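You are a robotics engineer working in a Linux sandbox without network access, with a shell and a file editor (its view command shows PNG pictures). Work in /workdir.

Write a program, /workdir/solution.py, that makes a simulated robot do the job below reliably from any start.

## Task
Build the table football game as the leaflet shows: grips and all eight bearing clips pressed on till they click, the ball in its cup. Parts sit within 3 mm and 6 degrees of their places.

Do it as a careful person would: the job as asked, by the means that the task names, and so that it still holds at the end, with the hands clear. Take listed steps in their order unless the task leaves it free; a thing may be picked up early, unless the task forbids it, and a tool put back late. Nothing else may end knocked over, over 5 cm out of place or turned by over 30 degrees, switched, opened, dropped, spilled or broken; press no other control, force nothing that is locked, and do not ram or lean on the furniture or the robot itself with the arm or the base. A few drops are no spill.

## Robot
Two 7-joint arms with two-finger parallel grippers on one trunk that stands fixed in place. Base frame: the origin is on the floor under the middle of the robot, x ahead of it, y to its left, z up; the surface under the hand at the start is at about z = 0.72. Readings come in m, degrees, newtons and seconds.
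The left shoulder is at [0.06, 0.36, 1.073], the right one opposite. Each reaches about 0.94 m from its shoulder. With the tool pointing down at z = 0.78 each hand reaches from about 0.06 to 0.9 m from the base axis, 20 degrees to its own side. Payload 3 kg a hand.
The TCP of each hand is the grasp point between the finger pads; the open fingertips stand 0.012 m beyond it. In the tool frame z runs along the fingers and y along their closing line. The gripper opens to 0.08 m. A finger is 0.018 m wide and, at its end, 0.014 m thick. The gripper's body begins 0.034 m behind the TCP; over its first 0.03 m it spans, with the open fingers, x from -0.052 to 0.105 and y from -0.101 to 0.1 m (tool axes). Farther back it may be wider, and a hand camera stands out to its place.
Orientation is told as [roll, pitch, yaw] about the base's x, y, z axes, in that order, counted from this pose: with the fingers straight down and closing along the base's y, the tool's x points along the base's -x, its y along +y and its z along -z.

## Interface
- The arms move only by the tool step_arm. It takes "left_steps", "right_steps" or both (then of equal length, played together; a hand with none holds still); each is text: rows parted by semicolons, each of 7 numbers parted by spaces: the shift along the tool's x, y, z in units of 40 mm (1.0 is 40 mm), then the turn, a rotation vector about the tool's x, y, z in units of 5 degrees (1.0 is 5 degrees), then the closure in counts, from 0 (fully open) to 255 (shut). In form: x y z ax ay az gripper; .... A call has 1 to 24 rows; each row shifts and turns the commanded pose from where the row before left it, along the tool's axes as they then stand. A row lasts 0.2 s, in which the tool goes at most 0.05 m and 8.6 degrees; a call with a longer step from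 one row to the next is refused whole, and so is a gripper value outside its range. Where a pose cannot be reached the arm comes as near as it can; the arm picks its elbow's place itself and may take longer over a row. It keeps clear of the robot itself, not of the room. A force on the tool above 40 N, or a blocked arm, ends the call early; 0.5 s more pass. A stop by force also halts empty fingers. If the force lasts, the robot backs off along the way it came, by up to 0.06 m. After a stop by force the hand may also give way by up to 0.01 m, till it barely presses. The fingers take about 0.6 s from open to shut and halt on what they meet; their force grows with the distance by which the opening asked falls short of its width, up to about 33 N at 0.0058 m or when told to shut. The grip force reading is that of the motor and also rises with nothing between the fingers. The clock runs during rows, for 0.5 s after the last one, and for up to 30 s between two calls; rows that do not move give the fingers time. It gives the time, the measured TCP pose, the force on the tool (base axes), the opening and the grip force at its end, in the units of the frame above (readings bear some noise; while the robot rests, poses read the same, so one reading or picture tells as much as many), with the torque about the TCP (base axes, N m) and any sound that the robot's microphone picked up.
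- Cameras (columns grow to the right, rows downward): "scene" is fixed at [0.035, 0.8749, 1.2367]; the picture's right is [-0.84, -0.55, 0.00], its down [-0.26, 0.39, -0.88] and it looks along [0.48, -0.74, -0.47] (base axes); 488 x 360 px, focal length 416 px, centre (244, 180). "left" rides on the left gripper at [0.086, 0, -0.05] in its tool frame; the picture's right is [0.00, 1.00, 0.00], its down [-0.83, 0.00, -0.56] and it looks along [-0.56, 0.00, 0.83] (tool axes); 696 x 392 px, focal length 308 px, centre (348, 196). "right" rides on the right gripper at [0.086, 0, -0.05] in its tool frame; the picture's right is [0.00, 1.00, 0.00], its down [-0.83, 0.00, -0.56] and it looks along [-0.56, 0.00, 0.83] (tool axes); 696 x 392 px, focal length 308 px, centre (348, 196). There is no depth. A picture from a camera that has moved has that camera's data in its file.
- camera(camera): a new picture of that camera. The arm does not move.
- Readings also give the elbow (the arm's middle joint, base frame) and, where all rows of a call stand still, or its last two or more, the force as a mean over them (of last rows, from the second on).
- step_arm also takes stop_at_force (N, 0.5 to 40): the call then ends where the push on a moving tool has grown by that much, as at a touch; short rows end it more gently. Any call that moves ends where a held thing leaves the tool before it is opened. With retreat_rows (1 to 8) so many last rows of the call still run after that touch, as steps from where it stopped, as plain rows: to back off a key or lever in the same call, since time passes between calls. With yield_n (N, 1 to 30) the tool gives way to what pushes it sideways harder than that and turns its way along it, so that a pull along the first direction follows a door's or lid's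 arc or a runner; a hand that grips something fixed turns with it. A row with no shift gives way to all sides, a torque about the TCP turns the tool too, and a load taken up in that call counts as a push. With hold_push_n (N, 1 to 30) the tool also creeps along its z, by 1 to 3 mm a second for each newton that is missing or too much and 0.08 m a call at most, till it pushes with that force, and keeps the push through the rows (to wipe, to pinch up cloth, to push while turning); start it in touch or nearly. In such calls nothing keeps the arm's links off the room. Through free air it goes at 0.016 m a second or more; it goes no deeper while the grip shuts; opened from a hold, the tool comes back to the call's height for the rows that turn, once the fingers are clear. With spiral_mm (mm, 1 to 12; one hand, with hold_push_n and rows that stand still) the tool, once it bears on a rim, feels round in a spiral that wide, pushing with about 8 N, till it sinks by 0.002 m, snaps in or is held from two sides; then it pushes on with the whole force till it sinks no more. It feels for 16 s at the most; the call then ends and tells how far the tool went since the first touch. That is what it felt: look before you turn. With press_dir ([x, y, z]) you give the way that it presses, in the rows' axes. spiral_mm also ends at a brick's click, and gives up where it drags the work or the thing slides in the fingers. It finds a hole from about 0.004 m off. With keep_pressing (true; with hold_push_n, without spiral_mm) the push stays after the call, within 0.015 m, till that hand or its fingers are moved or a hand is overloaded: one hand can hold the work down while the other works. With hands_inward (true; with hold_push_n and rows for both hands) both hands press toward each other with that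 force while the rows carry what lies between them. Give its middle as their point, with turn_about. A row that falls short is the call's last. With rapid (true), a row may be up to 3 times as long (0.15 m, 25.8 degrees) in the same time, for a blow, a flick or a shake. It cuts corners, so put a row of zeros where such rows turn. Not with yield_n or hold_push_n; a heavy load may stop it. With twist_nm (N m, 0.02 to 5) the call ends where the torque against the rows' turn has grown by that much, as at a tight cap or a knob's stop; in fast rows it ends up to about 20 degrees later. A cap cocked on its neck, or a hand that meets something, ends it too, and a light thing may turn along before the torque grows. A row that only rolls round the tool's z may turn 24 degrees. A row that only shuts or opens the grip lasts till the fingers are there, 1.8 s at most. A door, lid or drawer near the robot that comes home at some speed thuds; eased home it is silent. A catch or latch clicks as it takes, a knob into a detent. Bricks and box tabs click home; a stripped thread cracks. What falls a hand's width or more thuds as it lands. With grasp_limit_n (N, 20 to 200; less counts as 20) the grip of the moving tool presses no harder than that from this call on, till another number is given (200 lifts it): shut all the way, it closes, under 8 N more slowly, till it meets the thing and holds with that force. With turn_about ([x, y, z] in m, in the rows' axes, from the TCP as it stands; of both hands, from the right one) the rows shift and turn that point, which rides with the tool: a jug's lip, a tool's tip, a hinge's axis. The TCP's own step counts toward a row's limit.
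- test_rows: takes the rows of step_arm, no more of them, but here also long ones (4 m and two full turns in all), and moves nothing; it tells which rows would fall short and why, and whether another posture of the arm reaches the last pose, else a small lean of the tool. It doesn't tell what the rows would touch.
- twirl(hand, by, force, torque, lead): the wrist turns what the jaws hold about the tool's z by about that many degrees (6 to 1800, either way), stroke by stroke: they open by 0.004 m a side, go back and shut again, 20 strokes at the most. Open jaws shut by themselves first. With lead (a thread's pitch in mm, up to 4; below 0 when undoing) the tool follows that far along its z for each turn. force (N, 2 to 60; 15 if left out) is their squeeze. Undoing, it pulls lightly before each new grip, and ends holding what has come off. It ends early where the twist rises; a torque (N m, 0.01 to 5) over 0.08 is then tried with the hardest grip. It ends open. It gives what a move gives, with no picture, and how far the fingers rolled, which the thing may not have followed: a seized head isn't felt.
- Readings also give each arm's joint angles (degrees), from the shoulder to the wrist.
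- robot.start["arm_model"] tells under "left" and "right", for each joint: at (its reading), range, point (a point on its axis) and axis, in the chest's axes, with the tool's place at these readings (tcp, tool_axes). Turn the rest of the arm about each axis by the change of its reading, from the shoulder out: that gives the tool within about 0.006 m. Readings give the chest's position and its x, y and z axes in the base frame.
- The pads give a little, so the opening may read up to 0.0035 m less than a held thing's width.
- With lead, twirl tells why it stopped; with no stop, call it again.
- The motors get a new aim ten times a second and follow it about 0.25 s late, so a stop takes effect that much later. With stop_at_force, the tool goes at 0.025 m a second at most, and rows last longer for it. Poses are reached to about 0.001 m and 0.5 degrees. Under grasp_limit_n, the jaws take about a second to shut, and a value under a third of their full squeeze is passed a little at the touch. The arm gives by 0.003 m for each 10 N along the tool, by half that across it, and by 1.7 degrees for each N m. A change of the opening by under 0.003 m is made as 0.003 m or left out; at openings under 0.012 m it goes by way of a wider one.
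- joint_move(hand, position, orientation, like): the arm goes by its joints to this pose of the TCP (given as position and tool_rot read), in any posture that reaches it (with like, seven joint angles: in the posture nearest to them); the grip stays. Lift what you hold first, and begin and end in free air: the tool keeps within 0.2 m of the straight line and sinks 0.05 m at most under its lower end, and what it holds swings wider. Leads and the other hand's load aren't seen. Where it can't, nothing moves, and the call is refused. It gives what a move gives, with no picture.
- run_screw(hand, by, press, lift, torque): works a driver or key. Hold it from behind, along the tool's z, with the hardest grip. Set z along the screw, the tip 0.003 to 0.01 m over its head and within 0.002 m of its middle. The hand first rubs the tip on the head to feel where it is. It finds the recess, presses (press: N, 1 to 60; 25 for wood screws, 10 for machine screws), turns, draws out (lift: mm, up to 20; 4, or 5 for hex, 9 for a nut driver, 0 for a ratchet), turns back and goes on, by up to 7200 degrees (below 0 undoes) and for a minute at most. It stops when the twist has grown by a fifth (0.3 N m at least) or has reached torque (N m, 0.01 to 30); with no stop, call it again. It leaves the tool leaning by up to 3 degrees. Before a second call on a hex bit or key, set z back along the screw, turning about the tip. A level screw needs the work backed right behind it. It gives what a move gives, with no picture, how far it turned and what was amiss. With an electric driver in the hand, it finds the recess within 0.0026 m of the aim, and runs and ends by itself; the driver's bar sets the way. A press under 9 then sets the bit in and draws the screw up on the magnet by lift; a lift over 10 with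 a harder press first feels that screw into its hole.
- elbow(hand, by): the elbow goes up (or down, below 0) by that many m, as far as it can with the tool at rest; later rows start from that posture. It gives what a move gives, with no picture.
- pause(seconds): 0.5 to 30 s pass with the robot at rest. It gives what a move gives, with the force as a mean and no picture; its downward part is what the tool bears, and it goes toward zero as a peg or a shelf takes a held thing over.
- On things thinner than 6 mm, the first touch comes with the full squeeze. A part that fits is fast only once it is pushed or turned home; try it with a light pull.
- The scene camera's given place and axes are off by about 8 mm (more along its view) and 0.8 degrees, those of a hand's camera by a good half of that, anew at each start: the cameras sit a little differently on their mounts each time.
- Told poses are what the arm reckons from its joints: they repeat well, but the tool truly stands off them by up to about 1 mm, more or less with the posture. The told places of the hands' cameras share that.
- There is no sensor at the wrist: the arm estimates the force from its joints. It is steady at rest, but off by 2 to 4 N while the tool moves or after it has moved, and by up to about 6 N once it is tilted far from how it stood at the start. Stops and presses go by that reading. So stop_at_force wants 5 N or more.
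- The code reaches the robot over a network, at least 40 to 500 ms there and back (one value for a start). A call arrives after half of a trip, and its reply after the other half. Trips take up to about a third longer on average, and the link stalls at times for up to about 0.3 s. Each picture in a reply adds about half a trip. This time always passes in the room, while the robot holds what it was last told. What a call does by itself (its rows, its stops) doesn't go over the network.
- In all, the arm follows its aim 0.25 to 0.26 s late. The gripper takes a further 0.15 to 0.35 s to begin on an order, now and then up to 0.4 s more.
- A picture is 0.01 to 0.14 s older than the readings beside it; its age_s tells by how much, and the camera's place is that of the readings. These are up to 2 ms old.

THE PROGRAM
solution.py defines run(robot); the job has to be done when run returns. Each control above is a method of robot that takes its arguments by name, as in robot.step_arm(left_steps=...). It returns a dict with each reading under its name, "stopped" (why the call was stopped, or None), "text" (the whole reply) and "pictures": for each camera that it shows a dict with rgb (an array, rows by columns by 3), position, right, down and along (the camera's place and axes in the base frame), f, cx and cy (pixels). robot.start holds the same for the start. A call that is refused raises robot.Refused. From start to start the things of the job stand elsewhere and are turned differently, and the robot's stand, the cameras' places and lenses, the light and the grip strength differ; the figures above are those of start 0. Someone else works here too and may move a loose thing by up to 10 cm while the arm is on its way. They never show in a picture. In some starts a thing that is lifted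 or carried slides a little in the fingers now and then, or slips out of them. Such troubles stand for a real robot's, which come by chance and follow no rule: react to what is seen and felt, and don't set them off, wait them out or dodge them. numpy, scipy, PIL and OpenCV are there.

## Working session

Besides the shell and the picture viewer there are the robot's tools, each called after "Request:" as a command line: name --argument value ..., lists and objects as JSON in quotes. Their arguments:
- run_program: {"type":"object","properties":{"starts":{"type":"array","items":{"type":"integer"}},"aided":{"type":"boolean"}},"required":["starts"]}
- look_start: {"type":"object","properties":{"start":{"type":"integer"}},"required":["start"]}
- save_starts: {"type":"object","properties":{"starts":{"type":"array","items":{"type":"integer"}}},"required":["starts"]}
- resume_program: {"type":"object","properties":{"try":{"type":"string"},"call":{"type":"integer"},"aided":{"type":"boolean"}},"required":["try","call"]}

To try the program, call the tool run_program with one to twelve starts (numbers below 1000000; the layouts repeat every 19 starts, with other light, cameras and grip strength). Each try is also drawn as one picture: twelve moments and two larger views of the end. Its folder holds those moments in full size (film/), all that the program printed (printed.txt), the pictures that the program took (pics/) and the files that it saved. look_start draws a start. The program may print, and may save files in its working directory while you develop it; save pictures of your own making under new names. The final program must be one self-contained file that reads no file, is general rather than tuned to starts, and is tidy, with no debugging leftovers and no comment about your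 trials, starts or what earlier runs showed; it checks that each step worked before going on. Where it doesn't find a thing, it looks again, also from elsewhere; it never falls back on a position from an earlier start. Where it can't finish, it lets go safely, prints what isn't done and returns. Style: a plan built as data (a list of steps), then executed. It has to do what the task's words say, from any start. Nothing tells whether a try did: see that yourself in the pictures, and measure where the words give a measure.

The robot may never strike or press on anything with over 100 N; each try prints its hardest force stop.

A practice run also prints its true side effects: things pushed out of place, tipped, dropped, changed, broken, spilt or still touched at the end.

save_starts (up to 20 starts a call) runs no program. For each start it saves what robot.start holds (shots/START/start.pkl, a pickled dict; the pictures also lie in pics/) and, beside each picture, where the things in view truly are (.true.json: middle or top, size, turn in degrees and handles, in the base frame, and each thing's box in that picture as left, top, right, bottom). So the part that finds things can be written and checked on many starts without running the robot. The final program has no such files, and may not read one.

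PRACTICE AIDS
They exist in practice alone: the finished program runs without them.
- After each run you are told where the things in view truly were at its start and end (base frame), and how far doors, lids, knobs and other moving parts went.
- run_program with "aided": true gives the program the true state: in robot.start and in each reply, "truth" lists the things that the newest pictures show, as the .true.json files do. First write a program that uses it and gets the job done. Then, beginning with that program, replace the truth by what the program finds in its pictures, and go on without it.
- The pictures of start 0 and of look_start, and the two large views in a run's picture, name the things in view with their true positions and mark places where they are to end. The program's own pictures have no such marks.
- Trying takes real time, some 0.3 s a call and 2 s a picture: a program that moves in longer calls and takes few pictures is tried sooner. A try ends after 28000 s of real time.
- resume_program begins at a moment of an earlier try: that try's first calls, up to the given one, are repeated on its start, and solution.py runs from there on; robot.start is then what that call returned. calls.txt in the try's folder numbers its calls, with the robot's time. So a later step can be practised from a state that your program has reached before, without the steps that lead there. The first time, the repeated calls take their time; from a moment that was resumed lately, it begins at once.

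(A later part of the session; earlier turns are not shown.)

```bash
cd /workdir; cat dev/parts/e_*.py dev/parts/f_*.py
```

```text
# ---------------------------------------------------------------- arms

CAMERA = shift(0.0855, 0, -0.0505) @ turn("y", -34.1) @ turn("z", 90)
PAD = 3 * MM


def gazing(target, distance, yaw, slant):
    """The tool pose at which the hand camera looks at a point, slant degrees off the vertical."""
    camera = tool((0, 0, 0), yaw, 34.1 - slant) @ CAMERA
    return tool(target - distance * camera[:3, 2] - camera[:3, 3], yaw, 34.1 - slant)


class Chain:
    """The kinematics of one arm; all methods work on stacks of postures (radians)."""

    SEEDS = np.radians([[a, -20 if a else 0, -a, 130, -a, 50, wrist] for a in (0, 60, -60) for wrist in (-160, -45, 70)])

    def __init__(self, arm_model, chest):
        self.zero, self.limits = np.radians(arm_model["at"]), np.radians(arm_model["range"]).T
        self.axes, self.points = np.array(arm_model["axis"]), np.array(arm_model["point"]) + chest
        self.axes /= np.linalg.norm(self.axes, axis=1, keepdims=True)
        self.tool = pose(np.array(arm_model["tcp"]) + chest,
                         Rotation.from_matrix(np.transpose(arm_model["tool_axes"])).as_matrix())

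    def forward(self, Q):
        """The tool's poses, and the joints' axes and points."""
        T, axes, points = np.tile(np.eye(4), (len(Q), 1, 1)), [], []
        for axis, point, angles in zip(self.axes, self.points, (Q - self.zero).T):
            axes.append(T[:, :3, :3] @ axis)
            points.append(T[:, :3, :3] @ point + T[:, :3, 3])
            T[:, :3, :3] = T[:, :3, :3] @ Rotation.from_rotvec(np.outer(angles, axis)).as_matrix()
            T[:, :3, 3] = points[-1] - T[:, :3, :3] @ point
        return T @ self.tool, np.stack(axes, 1), np.stack(points, 1)

    def strain(self, Q):
        """How twisted and how near their limits the joints are, and the slope of that."""
        low, high = np.maximum(0, 1 - (Q - self.limits[0]) / 0.4), np.maximum(0, 1 - (self.limits[1] - Q) / 0.4)
        weights = np.array([0.1, 0, 0.25, 0, 0.25, 0, 0])
        return (weights * Q ** 2 + 4 * (low ** 3 + high ** 3)).sum(1), 2 * weights * Q + 30 * (high ** 2 - low ** 2)

    def settle(self, goals, Q, rounds=35):
        """Postures near Q that reach the goals, and their strain (infinite where they fall short)."""
        for left in range(rounds, 0, -1):
            T, axes, points = self.forward(Q)
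            turns = Rotation.from_matrix(goals[:, :3, :3] @ T[:, :3, :3].transpose(0, 2, 1)).as_rotvec()
            miss = np.c_[goals[:, :3, 3] - T[:, :3, 3], 0.3 * turns][..., None]
            Jt = np.concatenate([np.cross(axes, T[:, None, :3, 3] - points), 0.3 * axes], 2)
            J = Jt.transpose(0, 2, 1)
            ease = -np.clip(0.08 * self.strain(Q)[1], -0.2, 0.2)[..., None] * (left > 5)
            step = (Jt @ np.linalg.solve(J @ Jt + 1e-5 * np.eye(6), miss - J @ ease) + ease)[..., 0]
            step /= np.maximum(1, np.abs(step).max(1, keepdims=True) / 0.4)
            Q = np.clip(Q + step, self.limits[0] + 0.03, self.limits[1] - 0.03)
        return Q, np.where(np.linalg.norm(miss, axis=(1, 2)) < 0.002, self.strain(Q)[0], np.inf)

    def solve(self, goals):
        """The least strained posture for each goal."""
        count = len(self.SEEDS)
        Q, strain = self.settle(np.repeat(goals, count, 0), np.tile(self.SEEDS, (len(goals), 1)))
        best = strain.reshape(-1, count).argmin(1) + count * np.arange(len(goals))
        return Q[best], strain[best]


def filled(solids, spacing):
    """Points all through four-sided solids."""
    points = []
    for solid in solids:
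        corners = solid.points[[0, 1, 3, 2, 4, 5, 7, 6]].reshape(2, 2, 2, 3)
        for axis in range(3):
            count = int(np.linalg.norm(np.diff(corners, axis=axis), axis=-1).max() / spacing) + 2
            corners = np.linspace(corners.take(0, axis), corners.take(1, axis), count, axis=axis)
        points.append(corners.reshape(-1, 3))
    return np.vstack(points)


BODY = filled([Solid(rectangle(-20, 20, -101, 101, -34), rectangle(-32, 32, -104, 104, -115), "white"),
               box(-53, -28, -17, 17, -83, -44, "black"), box(75, 113, -16, 16, -85, -49, "black"),
               box(25, 75, -6, 6, -105, -72, "black")], 0.012)
BODY = np.vstack([BODY, filled([box(-60, 60, -75, 75, -230, -115, "white")], 0.04)])


@cache
def finger_points(opening_mm):
    inner = opening_mm / 2
    return filled([solid for y in (-1, 1) for solid in (
        box(-9, 9, y * inner, y * (inner + 14.5), -5, 12, "black"),
        Solid(rectangle(-9, 9, y * (inner + 8), y * (inner + 14.5), -5),
              rectangle(-11, 11, y * (inner + 12), y * (inner + 26), -24), "white"))], 0.004)


class Relief:
    """The height of whatever stands on the table, on a 1 mm grid. Far from the known ground, something is assumed to."""

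    CORNER, SIZE = np.array([0.0, -1.0]), (1400, 2000)

    def __init__(self, scene, ground=None):
        self.heights, self.grown = np.full(self.SIZE, TABLE, np.float32), {}
        if ground is not None:
            self.heights += 0.08
            cv2.polylines(self.heights, [self.hull(ground)], True, TABLE, 220)
            cv2.fillConvexPoly(self.heights, self.hull(ground), TABLE)
        bodies = [at(T, solid.points) for shape, T in scene for solid in shape.solids]
        for points in sorted(bodies, key=lambda points: points[:, 2].max()):
            cv2.fillConvexPoly(self.heights, self.hull(points), float(points[:, 2].max()))

    def hull(self, points):
        return cv2.convexHull(np.round((points[:, :2] - self.CORNER)[:, ::-1] / MM).astype(np.int32))

    def free_spots(self, ground, near, count=24):
        """Points of the known ground with much room around them and not far from a point."""
        room, headroom = (cv2.distanceTransform((self.heights < TABLE + height).astype(np.uint8), cv2.DIST_L2, 3)[::10, ::10]
                          for height in (0.002, 0.03))
        inside = cv2.fillConvexPoly(np.zeros(self.SIZE, np.uint8), self.hull(ground), 1)[::10, ::10]
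        places = np.moveaxis(np.indices(room.shape), 0, -1) * 0.01 + self.CORNER
        merit = np.minimum(room, 55) / 12 + np.minimum(headroom, 125) / 25 - np.linalg.norm(places - near[:2], axis=2) / 0.12
        merit[(room < 36) | (cv2.erode(inside, np.ones((3, 3))) == 0)] = -np.inf
        spots = []
        while len(spots) < count and merit.max() > -np.inf:
            spots.append(places[np.unravel_index(merit.argmax(), merit.shape)])
            merit[np.linalg.norm(places - spots[-1], axis=2) < 0.045] = -np.inf
        return spots

    def clearance(self, poses, points, margin_mm):
        """For each pose, how high the points stay over the relief widened by the margin."""
        if margin_mm not in self.grown:
            self.grown[margin_mm] = cv2.dilate(self.heights, np.ones((2 * margin_mm + 1,) * 2))
        placed = points @ poses[:, :3, :3].transpose(0, 2, 1) + poses[:, None, :3, 3]
        cells = np.clip(((placed[..., :2] - self.CORNER) / MM + 0.5).astype(int), 0, np.subtract(self.SIZE, 1))
        return (placed[..., 2] - self.grown[margin_mm][cells[..., 0], cells[..., 1]]).min(1)

    def crowding(self, poses, openings):
        """0 where the hand has ample room, more where it has little, infinite where it would touch."""
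        cost, openings = np.zeros(len(poses)), np.round(np.divide(openings, MM))
        for opening, (finger_margin, body_margin, price) in product(np.unique(openings), ((1, 5, np.inf), (3, 9, 1.0), (6, 16, 0.3))):
            free = np.flatnonzero(np.isfinite(cost) & (openings == opening))
            touches = ((self.clearance(poses[free], finger_points(opening), finger_margin) < 1.5 * MM)
                       | (self.clearance(poses[free], BODY, body_margin) < (body_margin - 1) * MM))
            cost[free[touches]] += price
        return cost


class Hand:
    """One arm with its gripper and camera. aim is the pose that it was last told, T the measured one."""

    def __init__(self, robot, readings, side):
        self.robot, self.readings, self.side = robot, readings, side
        self.chain = Chain(readings["arm_model"][side], readings["chest position"])
        self.mount_error, self.closure = np.eye(4), 0
        self.aim, self.held = self.T, None
        self.parked = self.clicked = False

    def read(self, name):
        return np.array(self.readings[f"{self.side}_{name}"])

    @property
    def T(self):
        return pose(self.read("position")) @ turn("xyz", *self.read("tool_rot")) @ DOWN

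    @property
    def opening(self):
        return float(self.read("grip_width"))

    @property
    def force(self):
        return self.read("contact_force")

    def load(self):
        """The held part, as a scene."""
        return [(self.held.shape, self.T @ self.held.T)] if self.held else []

    def call(self, control, **arguments):
        try:
            reply = getattr(self.robot, control)(**arguments)
        except self.robot.Refused as refusal:
            raise Refusal(f"{control} was refused: {refusal}") from refusal
        self.readings.update(reply)
        self.clicked |= any(sound in str(reply.get("heard")) for sound in ("snap", "click"))
        return reply

    def path(self, goals, stride=0.04, swing=7.0):
        """Poses that lead straight through the goals, at most stride (m) and swing (degrees) apart."""
        poses = []
        for start, goal in zip([self.aim, *goals], goals):
            distance, angle = gap(start, goal)
            count = int(max(distance / stride, angle / swing)) + 1
            poses += [start @ nudge(twist(inv(start) @ goal) * k / count) for k in range(1, count + 1)]
        return poses

    def play(self, poses, **options):
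        """Runs one row for each pose, in several calls if they are many; gives the last reply."""
        for first in range(0, len(poses), 24):
            way = [self.aim, *poses[first:first + 24]]
            rows = [twist(inv(a) @ b) / np.repeat([0.04, 5 * DEG], 3) for a, b in zip(way, way[1:])]
            text = "; ".join(" ".join(f"{value:.5f}" for value in row) + f" {self.closure}" for row in rows)
            reply = self.call("step_arm", **{f"{self.side}_steps": text}, **options)
            self.aim = way[-1]
            if reply["stopped"]:
                fine, here = [a @ nudge(twist(inv(a) @ b) * k) for a, b in zip(way, way[1:]) for k in np.linspace(0, 1, 200)], self.T
                self.aim = min(fine, key=lambda T: np.linalg.norm(T[:3, 3] - here[:3, 3]))
                break
        return reply

    def move(self, *goals, stride=0.04, settle=False):
        """Through free air."""
        self.parked = False
        reply = self.play(self.path(goals, stride) + [goals[-1]] * (2 if settle else 0))
        distance, angle = gap(self.T, goals[-1])
        if reply["stopped"] or distance > 0.012 or angle > 4:
            raise Trouble(f"the {self.side} hand fell short by {distance / MM:.0f} mm ({reply['stopped']})")

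    def feel(self, goal, stride=0.02, force=6):
        """Slowly toward a goal; tells whether a touch ended it."""
        self.parked = False
        return bool(self.play(self.path([goal], stride), stop_at_force=force)["stopped"])

    def set_opening(self, opening, now=True):
        self.closure = int(np.clip(round(255 * (1 - opening / 0.08)), 0, 255))
        if now:
            self.play([self.aim])

    def swing_to(self, goal, posture):
        """By the joints, in the given posture."""
        self.parked = False
        orientation = Rotation.from_matrix((goal @ DOWN)[:3, :3]).as_euler("xyz", degrees=True)
        reply = self.call("joint_move", hand=self.side, position=goal[:3, 3].tolist(),
                          orientation=orientation.tolist(), like=np.degrees(posture).tolist())
        self.aim = self.T if reply["stopped"] else goal
        if reply["stopped"]:
            raise Trouble(f"the {self.side} arm was stopped: {reply['stopped']}")

    def view(self, picture=None):
        picture = picture or self.call("camera", camera=self.side)["pictures"][self.side]
        return View(picture, self.mount_error, [(fingers_model(self.opening), self.T)])


# ---------------------------------------------------------------- grasps and seats

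PITCHES = (0, 12, 24, 35, -10, -20)
BORE = 26


@dataclass(frozen=True)
class Step:
    """action names a method of the Builder; rod is a key of SLOTS; wall is +1 for the wall with the cup."""
    action: str
    kind: str = ""
    team: str = ""
    rod: tuple = ()
    wall: int = 0

    def __str__(self):
        place = f" on the {self.rod[1]} {self.rod[0]} rod" if self.rod else ""
        place += {0: "", 1: " at the cup's wall", -1: " at the wall without the cup"}[self.wall]
        return " ".join(filter(None, (self.action.replace("_", " "), self.team, self.kind))) + place


@dataclass(eq=False)
class Grasp:
    """T is the tool's pose in the part's axes; shutting the fingers turns the part by skew degrees."""
    T: np.ndarray
    width: float
    opening: float
    cost: float
    skew: float

    @property
    def shut(self):
        return turn("z", -self.skew) @ self.T


def grasp_at(point, yaw, pitch, width, play=12, roll=0, skew=0, cost=0.0):
    """The pads' middle lies at a point (mm) of the part; pitch above 0 raises the camera."""
    T = tool(np.multiply(point, MM), yaw + skew, pitch) @ turn("x", roll) @ shift(z=-PAD)
    return Grasp(T, width * MM, min(80, width + play) * MM, cost + (abs(pitch) + abs(roll) + abs(skew)) / 25, skew)


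def pad_reach(pitch):
    """How far (mm) the pads' lowest corner lies under their middle."""
    return 9 * (np.cos(pitch * DEG) + abs(np.sin(pitch * DEG)))


@cache
def building_grasps(kind):
    """The grasps with which a part can be built in."""
    ways = list(product((0, 180), PITCHES))
    if kind == "goal":
        return [grasp_at((x, 0, z), yaw, pitch, 57.6, cost=cost) for yaw, pitch in ways
                for x, z, cost in ((-7.5, 39, 0), (-8, 44, 0.3), (-8, 48, 0.7), (-11, 47, 0.9))]
    if kind == "clip":
        return [grasp_at((0, 0, pad_reach(pitch) + 4), yaw, pitch, 18.8) for yaw, pitch in ways]
    if kind == "grip":
        return [grasp_at((0, 2, pad_reach(pitch) - 6.5), yaw + 90, pitch, 20) for yaw, pitch in ways]
    if kind == "ball":
        return [grasp_at((0, 0, pad_reach(pitch) - 3), yaw, pitch, 20, 14)
                for yaw, pitch in product(range(0, 360, 30), (0, 20))]
    return [grasp_at((0, 22 if kind == "keeper" else 9, 2), yaw, 0, 6, 16, roll)
            for yaw, roll in product((90, -90), (0, 12, -12, 24, -24))]


@cache
def moving_grasps(kind, team):
    """Grasps from all round, also askew, off the middle and shallow, which serve to put a part elsewhere."""
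    points = model(kind, team).points / MM
    size, low, grasps = np.ptp(points, axis=0), points[:, 2].min(), []
    off_middle = (0, 3, -3) if kind == "ball" else (0, 7, -7)
    for yaw, skew, pitch, aside, up in product(range(0, 360, 90), (0, 11, -11, 22, -22, 33, -33, 45),
                                               (0, 10, 20, 30, 42, -15), off_middle, (0, 5)):
        width, length = size[:2] if yaw % 180 else size[1::-1]
        play = width * (np.cos(skew * DEG) - 1) + length * abs(np.sin(skew * DEG)) + 10
        point = at(turn("z", yaw + skew), (aside, 0, low + max(pad_reach(pitch) + 3.5, size[2] - 7.5) + up))
        grasps.append(grasp_at(point, yaw, pitch, width, play, skew=skew, cost=0.5 * (width > length) + (abs(aside) + up) / 8))
    return grasps


def rod_seat(kind, team):
    return shift(SLOTS[kind, team] * MM, 0, ROD_LEVEL * MM) @ turn("z", 0 if team == "blue" else 180)


def seats(step):
    """The poses, in the frame's axes, to which a step's part may be brought, with a cost for each."""
    if step.kind == "goal":
        return [(turn("z", 0 if step.team == "red" else 180) @ shift(-152.5 * MM, 0, 12.7 * MM), 0)]
    if step.kind == "clip":
        return [(shift(SLOTS[step.rod] * MM, step.wall * WALL * MM, 66.6 * MM) @ turn("z", yaw), 0) for yaw in (0, 180)]
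    if step.kind == "grip":
        return [(rod_seat(*step.rod) @ shift(y=(BARE_END + 28 - BORE - slide) * MM), slide / 10) for slide in (0, 14)]
    if step.kind == "ball":
        return [(shift(0, WALL * MM, 91 * MM) @ turn("z", yaw), 0) for yaw in range(0, 360, 45)]
    return [(rod_seat(step.kind, step.team), 0)]


def lead_in(kind):
    """Where a part begins its way in, from its seat."""
    return shift(y=(BORE + 6) * MM) if kind == "grip" else np.eye(4)
```

```bash
cd /workdir; cat dev/parts/g_*.py
```

```text
# ---------------------------------------------------------------- the table and what is on it

LOOSE = {"goal", "grip", "clip", "ring", "ball"}
STOCK = {("goal", "red"): 1, ("goal", "blue"): 1, ("grip", "red"): 2, ("grip", "blue"): 2, ("clip", ""): 8,
         ("ball", ""): 1, **dict.fromkeys(SLOTS, 1)}
SAFE_LEVEL = TABLE + 0.095


class Workshop:
    """Keeps track of everything on the table and moves the hands over it."""

    def __init__(self, robot):
        self.readings = dict(robot.start)
        self.hands = [Hand(robot, self.readings, side) for side in SIDES]
        self.frame = None
        self.built = {}      # step: its part, in the frame's axes
        self.things = []
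        self.ground = None   # points that are known to lie on the table
        self.last_trip = (self.hands[0], self.hands[0].T)
        self.bad_trips = []

    def game(self, T=None):
        T = self.frame.T if T is None else T
        return [(self.frame.shape, T)] + [(part.shape, T @ part.T) for part in self.built.values()]

    def scene(self, without=None):
        return scene_of(thing for thing in self.things if thing is not without) + (self.game() if self.frame else [])

    def relief(self, without=None):
        ground = self.ground if without is None else np.vstack([self.ground, without.middle])
        return Relief(self.scene(without), ground)

    def other(self, hand):
        return self.hands[1 - self.hands.index(hand)]

    def hand_for(self, point):
        return self.hands[int(point[1] < 0)]

    # ---- moving

    def effort(self, hand, poses, room, lift=0.13):
        """room plus what it costs the arm to reach poses from above; infinite where it cannot."""
        across = -SIDES[hand.side] * poses[:, 1, 3]
        cost = room + np.where(across < 0.34, 6 * np.maximum(across - 0.1, 0), np.inf)
        for bad_hand, bad in self.bad_trips:
            alike = (poses[:, :3, :3] * bad[:3, :3]).sum((1, 2)) > 2.7
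            cost += 1.5 * (bad_hand is hand) * alike * (np.linalg.norm(poses[:, :2, 3] - bad[:2, 3], axis=1) < 0.03)
        free = np.isfinite(cost)
        if free.any():
            postures, strain = hand.chain.solve(poses[free])
            cost[free] += np.maximum(strain, hand.chain.settle(raised(poses[free], lift), postures, 12)[1])
        return cost

    @staticmethod
    def bulk(hand):
        return np.vstack([BODY, finger_points(80)] + ([at(hand.held.T, hand.held.shape.points)] if hand.held else []))

    def hover(self, hand, goal):
        """The pose over a goal at which the hand and its load pass over everything but the leaflet."""
        return raised(goal, max(0.03, SAFE_LEVEL - at(goal, self.bulk(hand))[:, 2].min()))

    def travel(self, hand, goal, alone=True):
        """Up, over by the joints, and down to the goal."""
        if alone and not self.other(hand).parked:
            self.park(self.other(hand))
        self.last_trip = hand, goal
        relief, here, points = self.relief(), hand.aim, self.bulk(hand)
        distance, angle = gap(here, goal)
        if distance < 0.04 and angle < 20 and relief.clearance(np.array([here, goal]), points, 10).min() > 0:
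            hand.move(goal, settle=True)
            return
        postures = np.vstack([np.radians(hand.read("joint angles")), hand.chain.solve(goal[None])[0]])
        for level in np.arange(TABLE + 0.15, TABLE + 0.45, 0.025):
            ends = np.array([raised(T, max(0, level - T[2, 3])) for T in (here, goal)])
            (start, end), strain = hand.chain.settle(ends, postures, 15)
            path = hand.chain.forward(np.linspace(start, end, 30))[0]
            if np.isfinite(strain[1]) and relief.clearance(path, points, 15).min() > 0.025:
                break
        else:
            raise Trouble(f"there is no clear way for the {hand.side} hand")
        if ends[0][2, 3] > here[2, 3] + 0.003:
            hand.move(ends[0])
        try:
            hand.swing_to(ends[1], end)
        except Refusal:
            for T, posture in zip(path[9::10], np.linspace(start, end, 30)[9::10]):
                hand.swing_to(T, posture)
        hand.move(goal, settle=True)

    def park(self, hand):
        self.travel(hand, tool((0.4, SIDES[hand.side] * 0.54, 1.04)), alone=False)
        hand.parked = True

    def look_at(self, hand, target, distance, yaws, slants):
        """A picture of a point from the handiest of some directions, or None if there is none."""
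        ways = list(product(yaws, slants))
        poses = np.array([gazing(np.array(target), distance, *way) for way in ways])
        clear = self.relief().clearance(poses, self.bulk(hand), 20) > 0.03
        cost = self.effort(hand, poses, np.where(clear, 0.08 * np.arange(len(ways)), np.inf), lift=0)
        if cost.min() > 6:
            return None
        if not hand.held:
            hand.set_opening(0.08, now=False)
        self.travel(hand, poses[cost.argmin()])
        return hand.view()

    # ---- looking

    def survey(self):
        """Finds the frame, calibrates both cameras on it and lists what lies on the table."""
        views = {hand: [hand.view(self.readings["pictures"][hand.side])] for hand in self.hands}
        places = [T for T in (find_frame(seen[0]) for seen in views.values()) if T is not None]
        self.frame = Thing("frame", "", places[0]) if places else None
        self.things = [find_leaflet([seen[0] for seen in views.values()], self.scene())]
        if not places:
            self.find_frame_again(self.hands[0])
        overviews = []
        for hand in self.hands:
            side = SIDES[hand.side]
            views[hand] += self.calibrate(hand)
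            for ahead, slants in ((-0.04, (8, 16, 24)), (0.22, (24, 32, 40))):
                target = (self.frame.T[0, 3] + ahead, side * 0.36, TABLE)
                overviews.append(self.look_at(hand, target, 0.41, (0, side * 15), slants))
            views[hand][0].T = views[hand][0].told @ hand.mount_error
        overviews, witnesses = [view for view in overviews if view], sum(views.values(), [])
        self.things = find_things(overviews, self.game(), {"rack"}, witnesses)
        self.things.append(find_leaflet(overviews + witnesses, self.scene()))
        self.note(find_things(overviews, self.scene(), LOOSE, witnesses))
        self.search(lambda: all(len(self.stock(*name, 0.7)) >= count for name, count in STOCK.items()), rounds=1)

    def calibrate(self, hand):
        side = SIDES[hand.side]
        for _ in range(3):
            middle = self.frame.T[:3, 3]
            views = [self.look_at(hand, middle, distance, [side * yaw for yaw in yaws], slants) for distance, yaws, slants in (
                (0.27, (40, 25), (36, 45, 28)), (0.34, (0, -20), (5, 15, 25)),
                (0.27, (-85, -70), (25, 15, 35)), (0.3, (-160, -145), (10, 0, 20)))]
            views = [view for view in views if view]
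            mount_error, T, worst = calibrate(views, self.frame.T)
            log('calibrated', hand.side, len(views), twist(mount_error) * 1000, T[:3, 3], heading(T), worst)  # DBG
            if len(views) > 2 and worst < 8:
                hand.mount_error, self.frame.T = mount_error, T
                return views
            self.find_frame_again(hand)
        raise Trouble(f"the {hand.side} camera could not be calibrated")

    def note(self, things):
        """Adds newly found things, leaving out what lies beside the work place."""
        racks = [thing.T[1, 3] for thing in self.things if thing.kind == "rack"]
        middle = np.mean(racks) if len(racks) == 2 else self.frame.T[1, 3]
        self.things += [thing for thing in things if abs(thing.T[1, 3] - middle) < 0.58 and 0.24 < thing.T[0, 3] < 1.0]
        log('noted', ' '.join(f'{t.team[:1]}{t.kind}:{t.score:.2f}@{t.T[0,3]*1000:.0f},{t.T[1,3]*1000:.0f}' for t in things if t in self.things))  # DBG
        sure = [self.frame] + [thing for thing in self.things if thing.kind == "rack" or (thing.kind in LOOSE and thing.score > 0.75)]
        self.ground = np.vstack([at(thing.T, thing.shape.points) for thing in sure] + ([] if self.ground is None else [self.ground]))

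    def stock(self, kind, team, least=0.5):
        return [thing for thing in self.things if (thing.kind, thing.team) == (kind, team) and thing.score > least]

    def search(self, enough, rounds=2):
        """Looks the table over, part by part and from changing sides, till there is enough."""
        ahead, aside = self.frame.T[:2, 3]
        for turn_by, x, y, side in product((0, 60)[:rounds], (0, -0.2, 0.2), (0.2, 0.42), (1, -1)):
            if enough():
                return
            self.look_again((ahead + x, aside + side * y), turn_by)

    def look_again(self, point, turn_by=0):
        """Brings the list of things up to date around a point."""
        hand = self.hand_for(point)
        side = SIDES[hand.side]
        views = [self.look_at(hand, (*point[:2], TABLE), 0.3, [side * (yaw + turn_by) for yaw in yaws], (15, 25, 5, 35, 45))
                 for yaws in ((-90, -70, -110), (0, 20, -20))]
        views = [view for view in views if view]
        for view in views:  # DBG
            show(view, self.scene(), 'again')  # DBG
        results = [self.fit_frame(view) for view in views]
        if any(result.count > 300 and result.score < 0.5 for result in results):
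            self.find_frame_again(hand)
        for thing in [thing for thing in self.things if thing.kind != "leaflet"]:
            if confirm(thing, views, self.scene(thing)) < 0.4:
                log('gone', thing.kind, thing.T[:3, 3], thing.score)  # DBG
                self.things.remove(thing)
        self.things += find_things(views, self.scene(), {"rack"})
        self.note(find_things(views, self.scene(), LOOSE))

    def find_frame_again(self, hand):
        side = SIDES[hand.side]
        x, y = self.frame.T[:2, 3] if self.frame else (0.55, 0)
        for target, yaws in (((x, y), (-60, -90, -30, 0)), ((x, y), (0, 30)), ((0.45, 0), (-30, 0)), ((0.7, 0), (-90, -120))):
            view = self.look_at(hand, (*target, TABLE), 0.38, [side * yaw for yaw in yaws], (15, 25, 34))
            T = view and find_frame(view, self.built.values())
            if T is not None:
                self.frame = Thing("frame", "", T)
                log('frame found again', T[:3, 3], heading(T))  # DBG
                return
        raise Trouble("the frame is not to be seen")

    def fit_frame(self, view, load=()):
        others = [*scene_of(self.things), *self.game()[1:], *load]
        return fit([view], self.frame.shape, self.frame.T, spread(3, 1, 0.15, 1.5), (12, 8, 5, 3, 2, 2), others)

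    def measure_frame(self, hand, view):
        """The frame's pose as a close view has it, or None if the frame was not where it had been."""
        result = self.fit_frame(view, hand.load())
        if result.count < 350:
            facing = heading(hand.aim @ DOWN)
            target = (self.frame.T[:3, 3] + [*hand.aim[:2, 3], TABLE + 0.1]) / 2
            view = self.look_at(hand, target, 0.24, facing + np.array([0, 30, -30, 180]), (30, 20, 40, 10)) or view
            result = self.fit_frame(view, hand.load())
        log('frame', f'{result.score:.2f}', result.count, twist(inv(self.frame.T) @ result.T) * 1000)  # DBG
        show(view, self.game(result.T) + hand.load(), 'frame')  # DBG
        if result.score < 0.6 or result.count < 200:
            self.find_frame_again(hand)
            return None
        self.frame.T = levelled(result.T)
        return result.T

    def inspect(self, thing, view):
        """Measures a loose thing in a close view; tells whether it is there and is what it was taken for."""
        others = self.scene(thing)
        before = thing.T  # DBG

        def rough(shape, yaw):
            return fit([view], shape, thing.T @ turn("z", yaw), spread(xy=4, yaw=10), (12, 8, 5, 3, 2), others)

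        best = rough(thing.shape, 0)
        if best.score < 0.8 and thing.kind in LOOSE:
            best = max(best, *(rough(thing.shape, yaw) for yaw in (20, -20, 45, -45, 90)), key=lambda result: result.score)
        if thing.kind == "clip" and rough(model("ring"), 0).score > best.score:
            thing.kind = "ring"
        thing.T, thing.score = best.T, 0
        confirm(thing, [view], others)
        log('inspect', thing.kind, f'{thing.score:.2f}', f'{thing.lead:.0f}', twist(inv(before) @ thing.T) * 1000)  # DBG
        show(view, [(thing.shape, thing.T)], thing.kind)  # DBG
        return thing.score > 0.55
```

```bash
cd /workdir; cat dev/parts/h_*.py
```

```text
# ---------------------------------------------------------------- taking and setting down

# The slide (mm) in the fingers that the camera tells for certain.
NOTICEABLE = {"grip": 0.7, "goal": 1.2}


@dataclass
class Way:
    """How a part gets into its seat."""
    cost: float
    hand: Hand
    grasp: Grasp
    seat: np.ndarray = None


@dataclass(eq=False)
class Load(Thing):
    """A held part; T is in the tool's axes, seen is T as the camera had it, home is where it was taken."""
    grasp: Grasp = None
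    seen: np.ndarray = None
    home: np.ndarray = None


class Handler(Workshop):
    """Chooses grasps, takes parts and puts them elsewhere."""

    def to_come(self):
        """The goals, rods and grips as they will stand in the frame."""
        steps = [step for rod in SLOTS for step in (Step("", *rod), Step("", "grip", rod[1], rod), Step("", "goal", rod[1]))]
        return [(model(step.kind, step.team), self.frame.T @ seats(step)[0][0]) for step in steps]

    def ways_in(self, step):
        """For each hand and grasp with which it can be done, the best way to seat a step's part."""
        hands, relief, ways = self.hands, self.relief(), {}
        pairs = list(product(building_grasps(step.kind), seats(step)))
        ends, starts = (np.array([self.frame.T @ seat @ lead for _, (seat, _) in pairs]) for lead in (np.eye(4), lead_in(step.kind)))
        grasps, openings = np.array([grasp.T for grasp, _ in pairs]), [grasp.opening for grasp, _ in pairs]
        room = np.maximum(relief.crowding(ends @ grasps, openings), relief.crowding(starts @ grasps, openings))
        if step.kind == "grip":
            hands = [self.hand_for(ends[0, :3, 3] - self.frame.T[:3, 3])]
            around = Relief(scene_of(self.things)).clearance(starts, model("grip", step.team).points, 4)
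            room += np.where(around > 0.002, 0, 5)
        for hand in hands:
            for (grasp, (seat, extra)), cost in zip(pairs, self.effort(hand, starts @ grasps, room)):
                if cost + extra < ways.get((hand, grasp), Way(np.inf, hand, grasp)).cost:
                    ways[hand, grasp] = Way(cost + extra, hand, grasp, seat)
        if not ways:
            raise Trouble(f"no hand can reach the place of the {step.kind}")
        return list(ways.values())

    def pick_costs(self, places, ways, relief):
        """The cost of each way (columns) for a part at each of the places (rows)."""
        costs = np.zeros((len(places), len(ways)))
        for hand in self.hands:
            own = [k for k, way in enumerate(ways) if way.hand is hand]
            if own:
                poses = np.array([T @ ways[k].grasp.T for T in places for k in own])
                room = relief.crowding(poses, [ways[k].grasp.opening for k in own] * len(places))
                costs[:, own] = self.effort(hand, poses, room).reshape(len(places), -1)
        return costs + [way.cost + way.grasp.cost for way in ways]

    def best_way(self, thing, ways, relief):
        costs = self.pick_costs([thing.T], ways, relief)[0]
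        return ways[costs.argmin()] if np.isfinite(costs.min()) else None

    def any_ways(self, grasps):
        return [Way(0, hand, grasp) for hand, grasp in product(self.hands, grasps)]

    def fetch(self, step):
        """Takes a part for a step, after moving it to a better spot if need be; gives its way in."""
        for _ in range(8):
            self.search(lambda: self.stock(step.kind, step.team))
            seat, ways = (self.frame.T @ seats(step)[0][0])[:3, 3], self.ways_in(step)
            stock = sorted(self.stock(step.kind, step.team),
                           key=lambda thing: np.linalg.norm(thing.middle - seat) + 3 * max(0, 0.75 - thing.score))
            if not stock:
                raise Trouble(f"no {step.kind} is to be seen")
            for thing in stock:
                way = self.best_way(thing, ways, self.relief(thing))
                if way and self.take(way.hand, thing, way.grasp):
                    return way
                if way:
                    break
            else:
                if not any(self.relay(thing, ways) for thing in stock):
                    raise Trouble(f"there is no room to take the {step.kind}")
        raise Trouble(f"the {step.kind} could not be taken")

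    def take(self, hand, thing, grasp):
        """Takes a thing; gives False, with the list of things put right, if it does not lie as expected."""
        kind, expected = thing.kind, thing.T
        log('take', hand.side, thing.team, thing.kind, thing.T[:3, 3], 'grasp', grasp.T[:3, 3] * 1000, grasp.cost, grasp.skew)  # DBG
        hand.set_opening(0.08, now=False)
        self.travel(hand, self.hover(hand, thing.T @ grasp.T))
        if not self.inspect(thing, hand.view()):
            self.things.remove(thing)
            self.look_again(expected[:3, 3])
            return False
        distance, angle = gap(expected, thing.T)
        if distance > 0.008 or angle > 12 or thing.kind != kind:
            return False
        goal = thing.T @ grasp.T
        hand.set_opening(grasp.opening, now=False)
        hand.move(self.hover(hand, goal))
        if hand.feel(goal, force=7):
            raise Trouble(f"the hand met something on its way to the {thing.kind}")
        hand.set_opening(0)
        if hand.opening < grasp.width - 0.003 or hand.opening > grasp.width + (0.02 if grasp.skew else 0.002):
            raise Trouble(f"the fingers did not shut on the {thing.kind} as they should")
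        T = inv(grasp.shut)
        T[[0, 2], 3] = (inv(hand.T) @ thing.T)[[0, 2], 3]
        self.things.remove(thing)
        hand.held = Load(thing.kind, thing.team, T, thing.score, thing.lead, grasp, T, thing.T)
        view = hand.view()
        hand.held.seen = self.fit_load(hand, view)
        if kind == "grip":
            hand.held.lead += 2 * bore_evidence(view, hand.T @ hand.held.seen, [])
            log('bore', thing.lead, hand.held.lead)  # DBG
            if hand.held.lead < 0:
                self.things.append(self.let_go(hand))
                confirm(self.things[-1], [], [])
                return False
        hand.move(self.hover(hand, goal))
        return True

    def fit_load(self, hand, view):
        """The held part's pose in the tool's axes; between the pads it can only slide down and tip."""
        load = hand.held
        pivot = pose(at(hand.T, (0, 0, PAD))) @ turn("z", heading(hand.T @ DOWN))
        freedom = np.array([0.1 * MM, 0.5 * MM, 2 * MM, 1e-6, (2 if load.kind in ("grip", *MEN) else 0.01) * DEG, 1e-6])
        results = [fit([view], load.shape, raised(hand.T @ load.seen, -slide * MM), freedom, (6, 4, 3, 2), self.scene(), pivot)
                   for slide in (0, -2, 2, 4.5, 7)]
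        result = max(results, key=lambda result: result.score)
        log('load', load.kind, [round(float(r.score), 2) for r in results], result.count, f'w{hand.opening * 1000:.1f}', twist(inv(pivot) @ result.T @ inv(hand.T @ load.seen) @ pivot)[[1, 2, 4]] * [1000, 1000, 57.3], truth(hand, hand.T @ load.T))  # DBG
        show(view, [(load.shape, result.T)], 'load')  # DBG
        return inv(hand.T) @ result.T if result.score > 0.3 else load.seen

    def check_load(self, hand, view):
        """Makes sure that the part is still held, and follows it if it has slid in the fingers."""
        load = hand.held
        if hand.opening < load.grasp.width - 0.003:
            raise Trouble(f"the {load.kind} has slipped out")
        seen = self.fit_load(hand, view)
        sunk = (at(hand.T @ load.seen, load.shape.middle) - at(hand.T @ seen, load.shape.middle))[2]
        if sunk > NOTICEABLE.get(load.kind, 2.5) * MM or gap(load.seen, seen)[1] > 4:
            load.T, load.seen = seen @ inv(load.seen) @ load.T, seen

    def let_go(self, hand):
        """Opens the fingers and lifts the hand clear; gives the part where it was left."""
        load, T = hand.held, hand.T @ hand.held.T
        hand.set_opening(load.grasp.opening)
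        hand.held = None
        hand.move(self.hover(hand, hand.aim), settle=True)
        return Thing(load.kind, load.team, T, load.score, load.lead)

    def relay(self, thing, ways):
        """Sets about moving a part to a free spot from which one of the ways is open; False if there is no room for that."""
        if thing.kind not in LOOSE:
            return False
        grasps, relief = moving_grasps(thing.kind, thing.team), self.relief(thing)
        room = relief.crowding(thing.T @ [grasp.T for grasp in grasps], [grasp.opening for grasp in grasps])
        picks = self.any_ways([grasps[k] for k in np.argsort(room + [grasp.cost for grasp in grasps])[:100]])
        costs = self.pick_costs([thing.T], picks, relief)[0]
        for hand in sorted(self.hands, key=lambda hand: hand is not self.hand_for(thing.middle)):
            for grasp in [picks[k].grasp for k in costs.argsort() if picks[k].hand is hand and np.isfinite(costs[k])][:2]:
                place = self.choose_spot(hand, thing, grasp, ways)
                if place is not None:
                    if self.take(hand, thing, grasp):
                        self.set_down(hand, place)
                    return True
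        return False

    def choose_spot(self, hand, thing, grasp, ways):
        """The best free place for a part that is held by a grasp, or None."""
        relief = Relief(self.scene(thing) + self.to_come(), self.ground)
        rest = shift(z=TABLE - thing.shape.points[:, 2].min())
        spots = relief.free_spots(self.ground, at(hand.T, (0, 0, 0)) if thing is hand.held else thing.middle)
        places = np.array([shift(*spot) @ rest @ turn("z", yaw) for spot in spots for yaw in range(0, 360, 45)]).reshape(-1, 4, 4)
        puts = places @ grasp.shut
        costs = self.effort(hand, puts, relief.crowding(puts, grasp.opening) + 0.01 * np.arange(len(places)))
        open_places = [k for k in costs.argsort() if np.isfinite(costs[k])]
        ways = sorted(ways, key=lambda way: way.cost + way.grasp.cost)[:6]
        for first in range(0, len(open_places), 24):
            some = open_places[first:first + 24]
            totals = costs[some] + self.pick_costs(places[some], ways, relief).min(1)
            if np.isfinite(totals.min()):
                return places[some[totals.argmin()]]
        return None

    def set_down(self, hand, place):
        goal = place @ inv(hand.held.T)
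        log('set down', hand.held.kind, place[:3, 3], heading(place))  # DBG
        self.travel(hand, self.hover(hand, goal))
        if hand.feel(raised(goal, 0.012)):
            raise Trouble(f"something is in the way of the {hand.held.kind}")
        hand.feel(raised(goal, -0.002), 0.003)
        thing = self.let_go(hand)
        thing.T = place
        self.things.append(thing)
        self.inspect(thing, hand.view())
```

```bash
cd /workdir; cat dev/parts/i_*.py dev/parts/j_*.py dev/parts/z_*.py; cat dev/drive.py dev/ed.py dev/build.sh; cat solution.py
```

```text
# ---------------------------------------------------------------- building

CLICK_LIMIT = 35


def ring(radius, count):
    return [(radius * np.cos(angle), radius * np.sin(angle)) for angle in np.arange(count) * 2 * np.pi / count]


# Offsets (mm) from a seat, across the way in, that are tried in turn.
OFFSETS = {"goal": [(1.3, 0), (1.3, 1), (1.3, -1), (2.6, 0), (2.6, 1.8), (2.6, -1.8), (4, 0)],
           "rod": [(x, 0) for x in (0, 0.7, -0.7, 1.4, -1.4, 2.2, -2.2)],
           "clip": sorted(product((0, 1.5, -1.5, 2.9, -2.9), (0, 0.9, -0.9, 1.8, -1.8)),
                          key=lambda offset: np.hypot(offset[0], 1.5 * offset[1]))[:17],
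           "grip": [(0, 0), *ring(1.1, 6), *ring(2.1, 10)]}


class Socket:
    """A seat as the holding hand sees it. Its z points back along the way in; lengths are in mm."""

    def __init__(self, hand, seat):
        self.hand, self.seat = hand, seat
        self.axes = turn("x", -90) if hand.held.kind == "grip" else np.eye(4)
        self.inward = -(seat @ self.axes)[:3, 2]

    def tool(self, x, y, height):
        return self.seat @ shift(*at(self.axes, np.multiply((x, y, height), MM))) @ inv(self.hand.held.T)

    @property
    def height(self):
        return (self.tool(0, 0, 0)[:3, 3] - self.hand.T[:3, 3]) @ self.inward / MM

    def enter(self, offsets, start, end, enough):
        """Feels its way in from start toward end till the part is lower than enough; gives the offset that did it."""
        hand = self.hand
        for offset in offsets:
            hand.feel(self.tool(*offset, start))
            if hand.feel(self.tool(*offset, end), 0.002) and hand.opening < hand.held.grasp.width - 0.003:
                raise Trouble(f"the {hand.held.kind} has slipped out")
            log('enter', offset, f'h{self.height:.1f}', (inv(self.seat @ self.axes) @ hand.T @ hand.held.T)[:2, 3] * 1000)  # DBG
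            if self.height < enough:
                return offset
            start = min(start, self.height + 5)
            hand.move(self.tool(*offset, start))
        raise Trouble(f"the {hand.held.kind} does not go in")


class Builder(Handler):
    """The steps of the plan. Each one checks its result and raises Trouble if it is wanting."""

    def look_round(self, step):
        self.survey()

    def make_room(self, step):
        """Moves the small parts that would be hard to get at once goals and rods are in."""
        for thing in [thing for thing in self.things if thing.kind in ("clip", "grip", "ball") and thing.score > 0.55]:
            ways = self.any_ways(building_grasps(thing.kind))
            for _ in range(3):
                fixed = [other for other in self.things if other.kind in ("rack", "leaflet", "ring")]
                relief = Relief(scene_of(fixed) + self.game() + self.to_come(), np.vstack([self.ground, thing.middle]))
                if thing not in self.stock(thing.kind, thing.team) or thing.kind == "ring" or self.best_way(thing, ways, relief) or not self.relay(thing, ways):
                    break

    def bring(self, step):
        """Fetches a step's part and holds it over its seat, measured afresh."""
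        way = self.fetch(step)
        hand, T = way.hand, self.frame.T
        for _ in range(4):
            goal = self.hover(hand, T @ way.seat @ lead_in(step.kind) @ inv(hand.held.T))
            self.travel(hand, goal)
            view = hand.view()
            self.check_load(hand, view)
            before, T = self.frame.T, self.measure_frame(hand, view)
            if T is None:
                T = self.frame.T
            elif gap(before, T)[0] < 0.004:
                if gap(hand.aim, goal)[0] > 0.001:
                    self.travel(hand, goal)
                    self.check_load(hand, hand.view())
                hand.clicked = False
                return hand, Socket(hand, T @ way.seat)
        raise Trouble("the frame could not be measured")

    def finish(self, step, hand, seat):
        """Lets go of a part and looks whether it sits."""
        thing = self.let_go(hand)
        view = hand.view()
        if thing.kind in MEN:
            result = self.fit_rod(thing.shape, seat, view, sag=3)
        else:
            result = fit([view], thing.shape, seat, spread(1.5, 0.5, 0.5, 1.5), (6, 4, 3, 2), self.scene(), creases=thing.kind == "goal")
        log('seated', thing.kind, f'{result.score:.2f}', result.count, twist(inv(seat) @ result.T) * 1000)  # DBG
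        show(view, [(thing.shape, result.T)], 'seated')  # DBG
        self.built[step] = Thing(step.kind, step.team, min((T for T, _ in seats(step)), key=lambda T: gap(self.frame.T @ T, seat)[1]))

    def lower_goal(self, step):
        """Comes down clear of the pocket's rim, then moves back against it, off the pitch's edge."""
        hand, socket = self.bring(step)
        _, aside = socket.enter(OFFSETS["goal"], 57, -2.5, 6.5)
        edge = socket.height
        if edge > 1.2:
            hand.move(socket.tool(1.3, aside, edge + 1.5))
            socket.enter([(x, aside) for x in (-0.4, -1.2, -2.2, -3.4)], edge + 1.5, edge - 7, max(1.2, edge - 1.8))
        self.finish(step, hand, socket.seat)

    def lay_rod(self, step):
        hand, socket = self.bring(step)
        socket.enter(OFFSETS["rod"], 25, -4, 3.5)
        self.finish(step, hand, socket.seat)

    def press_on(self, hand, inward):
        """Pushes harder and harder, giving way to the sides, till it clicks or the force is at its limit."""
        rest, start = hand.force, hand.T
        while not hand.clicked and gap(start, hand.T)[0] < 0.016:
            force = hand.force - rest
            push = -force @ inward
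            if push > CLICK_LIMIT or hand.play([pose(inward * 1.5 * MM + (force + push * inward) * 0.06 * MM) @ hand.aim])["stopped"]:
                break
        log('pressed', hand.clicked, f'{-(hand.force - rest) @ inward:.0f}N', f'{gap(start, hand.T)[0] * 1000:.1f}mm')  # DBG

    def press_clip(self, step):
        hand, socket = self.bring(step)
        socket.enter(OFFSETS["clip"], 17, -2, 6.5)
        self.press_on(hand, socket.inward)
        hand.move(hand.T, settle=True)
        if not hand.clicked:
            raise Trouble("the clip did not click")
        self.finish(step, hand, socket.seat)

    def press_grip(self, step):
        """The other hand's shut fingers stand behind the rod's cap and take the push."""
        hand, socket = self.bring(step)
        brace = self.other(hand)
        rod = socket.seat @ shift(y=-(BARE_END + 28 - BORE) * MM)
        behind = [rod @ tool((0, (CAP_END - 9) * MM, PAD), yaw) for yaw in (90, -90)]
        stand = behind[self.effort(brace, np.array(behind), np.array([0, 0.5])).argmin()]
        brace.set_opening(0, now=False)
        self.travel(brace, self.hover(brace, pose(socket.inward * 0.007) @ stand), alone=False)
        if brace.feel(pose(socket.inward * 0.007) @ stand) or brace.feel(stand):
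            raise Trouble("the bracing hand met something")
        if hand.feel(socket.tool(0, 0, BORE + 6)):
            raise Trouble("the grip met something")
        socket.enter(OFFSETS["grip"], BORE + 6, -6, 12)
        self.press_on(hand, socket.inward)
        home = self.frame.T @ seats(step)[0][0]
        hand.move(socket.tool(0, 0, 0), settle=True)
        brace.move(pose(socket.inward * 0.003) @ stand, self.hover(brace, pose(socket.inward * 0.003) @ stand))
        if not hand.clicked:
            raise Trouble("the grip did not click")
        hand.feel(socket.tool(0, 0, (socket.seat - home)[:3, 3] @ socket.inward / MM))
        self.finish(step, hand, home)

    def fit_rod(self, shape, seat, view, sag=0.3):
        """A rod in its bearings, where it may have slid and rolled, and may lie higher by sag (mm)."""
        others = [item for item in self.scene() if item[0] is not shape]
        freedom = np.array([0.5 * MM, 6 * MM, sag * MM, sag * MM / 0.09, 8 * DEG, 1e-6])
        starts = [seat @ shift(y=y * MM) @ turn("y", lean) for y, lean in product((0, -9, 9), (0, -14, 14))]
        return max((fit([view], shape, T, freedom, (10, 6, 4, 2), others, T) for T in starts), key=lambda result: result.score)

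    def straighten(self, step):
        """Pinching a man stands him upright. The rod is slid to the middle and left leaning on its slot's side."""
        grasps = [grasp_at((0, y, 4), yaw, 0, 10.8, 22, roll=0) for y, yaw in product(MEN[step.rod[0]], (90, -90))]
        rod = self.built[Step("lay_rod", *step.rod)]
        relief = Relief([item for item in self.scene() if item[0] is not rod.shape], self.ground)
        ways = self.any_ways(grasps)
        way = ways[self.pick_costs([self.frame.T @ rod.T], ways, relief).argmin()]
        hand = way.hand
        for aside in (1, -1, 1.6, -1.6, 2.2, -2.2, 0):
            hand.set_opening(0.08, now=False)
            self.travel(hand, raised(self.frame.T @ rod.T @ way.grasp.T, 0.1))
            view = hand.view()
            T = self.measure_frame(hand, view)
            if T is None:
                continue
            result = self.fit_rod(rod.shape, T @ rod.T, view)
            _, slide, _, _, lean, _ = twist(inv(T @ rod.T) @ result.T)
            log('rod', f'{result.score:.2f}', result.count, f'{slide * 1000:.1f}mm {lean / DEG:.1f}deg', 'next', aside)  # DBG
            show(view, [(rod.shape, result.T)], 'rod')  # DBG
            if result.score < 0.45:
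                raise Trouble("the rod is not seen in its bearings")
            if abs(slide) < 1.5 * MM and abs(lean) < 4 * DEG:
                return
            goal = T @ rod.T @ shift(y=slide) @ way.grasp.T
            hand.set_opening(way.grasp.opening, now=False)
            hand.move(self.hover(hand, goal))
            if hand.feel(goal):
                raise Trouble("the hand met something on its way to the rod")
            hand.set_opening(0)
            hand.feel(T @ rod.T @ way.grasp.T, 0.003, 10)
            hand.move(T @ rod.T @ shift(aside * MM) @ turn("y", 1.5 * np.sign(aside)) @ way.grasp.T, settle=True)
            hand.set_opening(way.grasp.opening)
            hand.move(self.hover(hand, hand.aim))
        raise Trouble("the rod does not stay straight")

    def place_ball(self, step):
        hand, socket = self.bring(step)
        socket.enter([(0, 0)], 10, -4, 6)
        self.finish(step, hand, socket.seat)

    def clear_hands(self, step):
        for hand in self.hands:
            if not hand.parked:
                self.park(hand)

    def recover(self):
        """After a trouble: frees both hands and looks at the place again."""
        self.bad_trips.append(self.last_trip)
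        where = self.last_trip[0].T[:3, 3]
        for hand in self.hands:
            if hand.held and hand.opening < hand.held.grasp.width - 0.003:
                hand.held = None
            if not hand.held and not hand.parked:
                hand.set_opening(min(0.08, hand.opening + 0.008))
            if at(hand.aim, self.bulk(hand))[:, 2].min() < SAFE_LEVEL:
                hand.feel(self.hover(hand, hand.aim), force=15)
        for hand in self.hands:
            load = hand.held
            if load:
                place = None if load.kind in MEN else self.choose_spot(hand, load, load.grasp, self.any_ways(building_grasps(load.kind)))
                self.set_down(hand, load.home if place is None else place)
        self.look_again(where)


# ---------------------------------------------------------------- the plan

RODS = sorted(SLOTS, key=lambda rod: rod[1] != "red")
PLAN = [
    Step("look_round"),
    Step("make_room"),
    *(Step("lower_goal", "goal", team) for team in ("red", "blue")),
    Step("make_room"),
    *(Step("lay_rod", *rod) for rod in RODS),
    *(Step("press_clip", "clip", rod=rod, wall=wall) for wall in (1, -1) for rod in SLOTS),
    *(Step("press_grip", "grip", rod[1], rod) for rod in RODS),
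    *(Step("straighten", rod=rod) for rod in SLOTS),
    Step("place_ball", "ball"),
    Step("clear_hands"),
]
TRIES = 5


def carry_out(builder, step):
    """Tries a step till it has worked; tells whether it has."""
    builder.bad_trips.clear()
    for attempt in range(TRIES):
        try:
            if attempt and builder.ground is not None:
                builder.recover()
            getattr(builder, step.action)(step)
            return True
        except Trouble as trouble:
            print(f"{step}: {trouble}")
            log('TROUBLE', step, trouble)  # DBG
    return False


def run(robot):
    builder = Builder(robot)
    for number, step in enumerate(PLAN):
        if not carry_out(builder, step):
            print("Not done:", "; ".join(map(str, PLAN[number:])))
            return
    print("The game is built.")
def log(*a): pass  # DBG
def show(*a): pass  # DBG
def truth(hand, T):  # DBG
    seen = [t for t in (hand.readings.get('truth') or []) if isinstance(t, dict)]  # DBG
    middle = at(T, (hand.held.shape.points.min(0) + hand.held.shape.points.max(0)) / 2)  # DBG
    t = min(seen, key=lambda t: np.linalg.norm(middle - t['centre']), default=None)  # DBG
    if t is None or np.linalg.norm(middle - t['centre']) > 0.03: return ''  # DBG
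    return f"true{np.round((t['centre'] - middle) * 1000, 1).tolist()} tilt{t['tilt']}"  # DBG
"""dev only: runs the plan with a trace, saving the state before each step"""
import sys,os,time,traceback,shutil,importlib.util
os.environ['OMP_NUM_THREADS']=os.environ['OPENBLAS_NUM_THREADS']='1'
sys.path.insert(0,'/workdir/dev')
import cv2; cv2.setNumThreads(1)
import sol,harness
def drive(robot,resume=None,only=None,until=None,maxfails=1,tries=None):
    fails=0; sol.TRIES=tries or sol.TRIES
    shutil.copy('/workdir/dev/sol.py','sol_used.py')
    if resume: shop,rec,first=harness.restore(robot,sol,*resume,sol.Builder)
    else:
        rec=harness.start(robot,sol); shop=sol.Builder(rec); first=0
    t0=time.time()
    try:
        for k,step in enumerate(sol.PLAN):
            if k<first or (only and k not in only): continue
            if until is not None and k>=until: break
            if k: harness.save(shop,rec,k)
            rec.note('   ## STEP',k,step,f'cpu{time.process_time():.0f} real{time.time()-t0:.0f}')
            if not sol.carry_out(shop,step):
                print('GAVE UP at',k,step); fails+=1
                if fails>=maxfails: break
                try: shop.recover()
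                except sol.Trouble as e: print(e); break
        else: print('built')
    except Exception:
        print(''.join(traceback.format_exc().splitlines(True)[-7:])); rec.note(traceback.format_exc())
    harness.save(shop,rec,k)
    print(f'calls {rec.n} t {shop.readings["t"]:.0f} cpu {time.process_time():.0f} real {time.time()-t0:.0f}')
P='/workdir/dev/parts/'
import glob
def _p(p): return glob.glob(P+p+'_*.py')[0] if len(p)==1 else p
def sub(p,old,new):
    p=_p(p); s=open(p).read(); assert s.count(old)==1,(p,old,s.count(old)); open(p,'w').write(s.replace(old,new))
def cut(p,start,end,new):
    p=_p(p); s=open(p).read(); a=s.index(start); b=s.index(end,a) if end else len(s); open(p,'w').write(s[:a]+new+s[b:])
cat /workdir/dev/parts/[a-z]_*.py > /workdir/dev/sol.py
import sys; sys.path.insert(0,'/workdir/dev')
from drive import drive
def run(robot): drive(robot,tries=2,maxfails=3)
```

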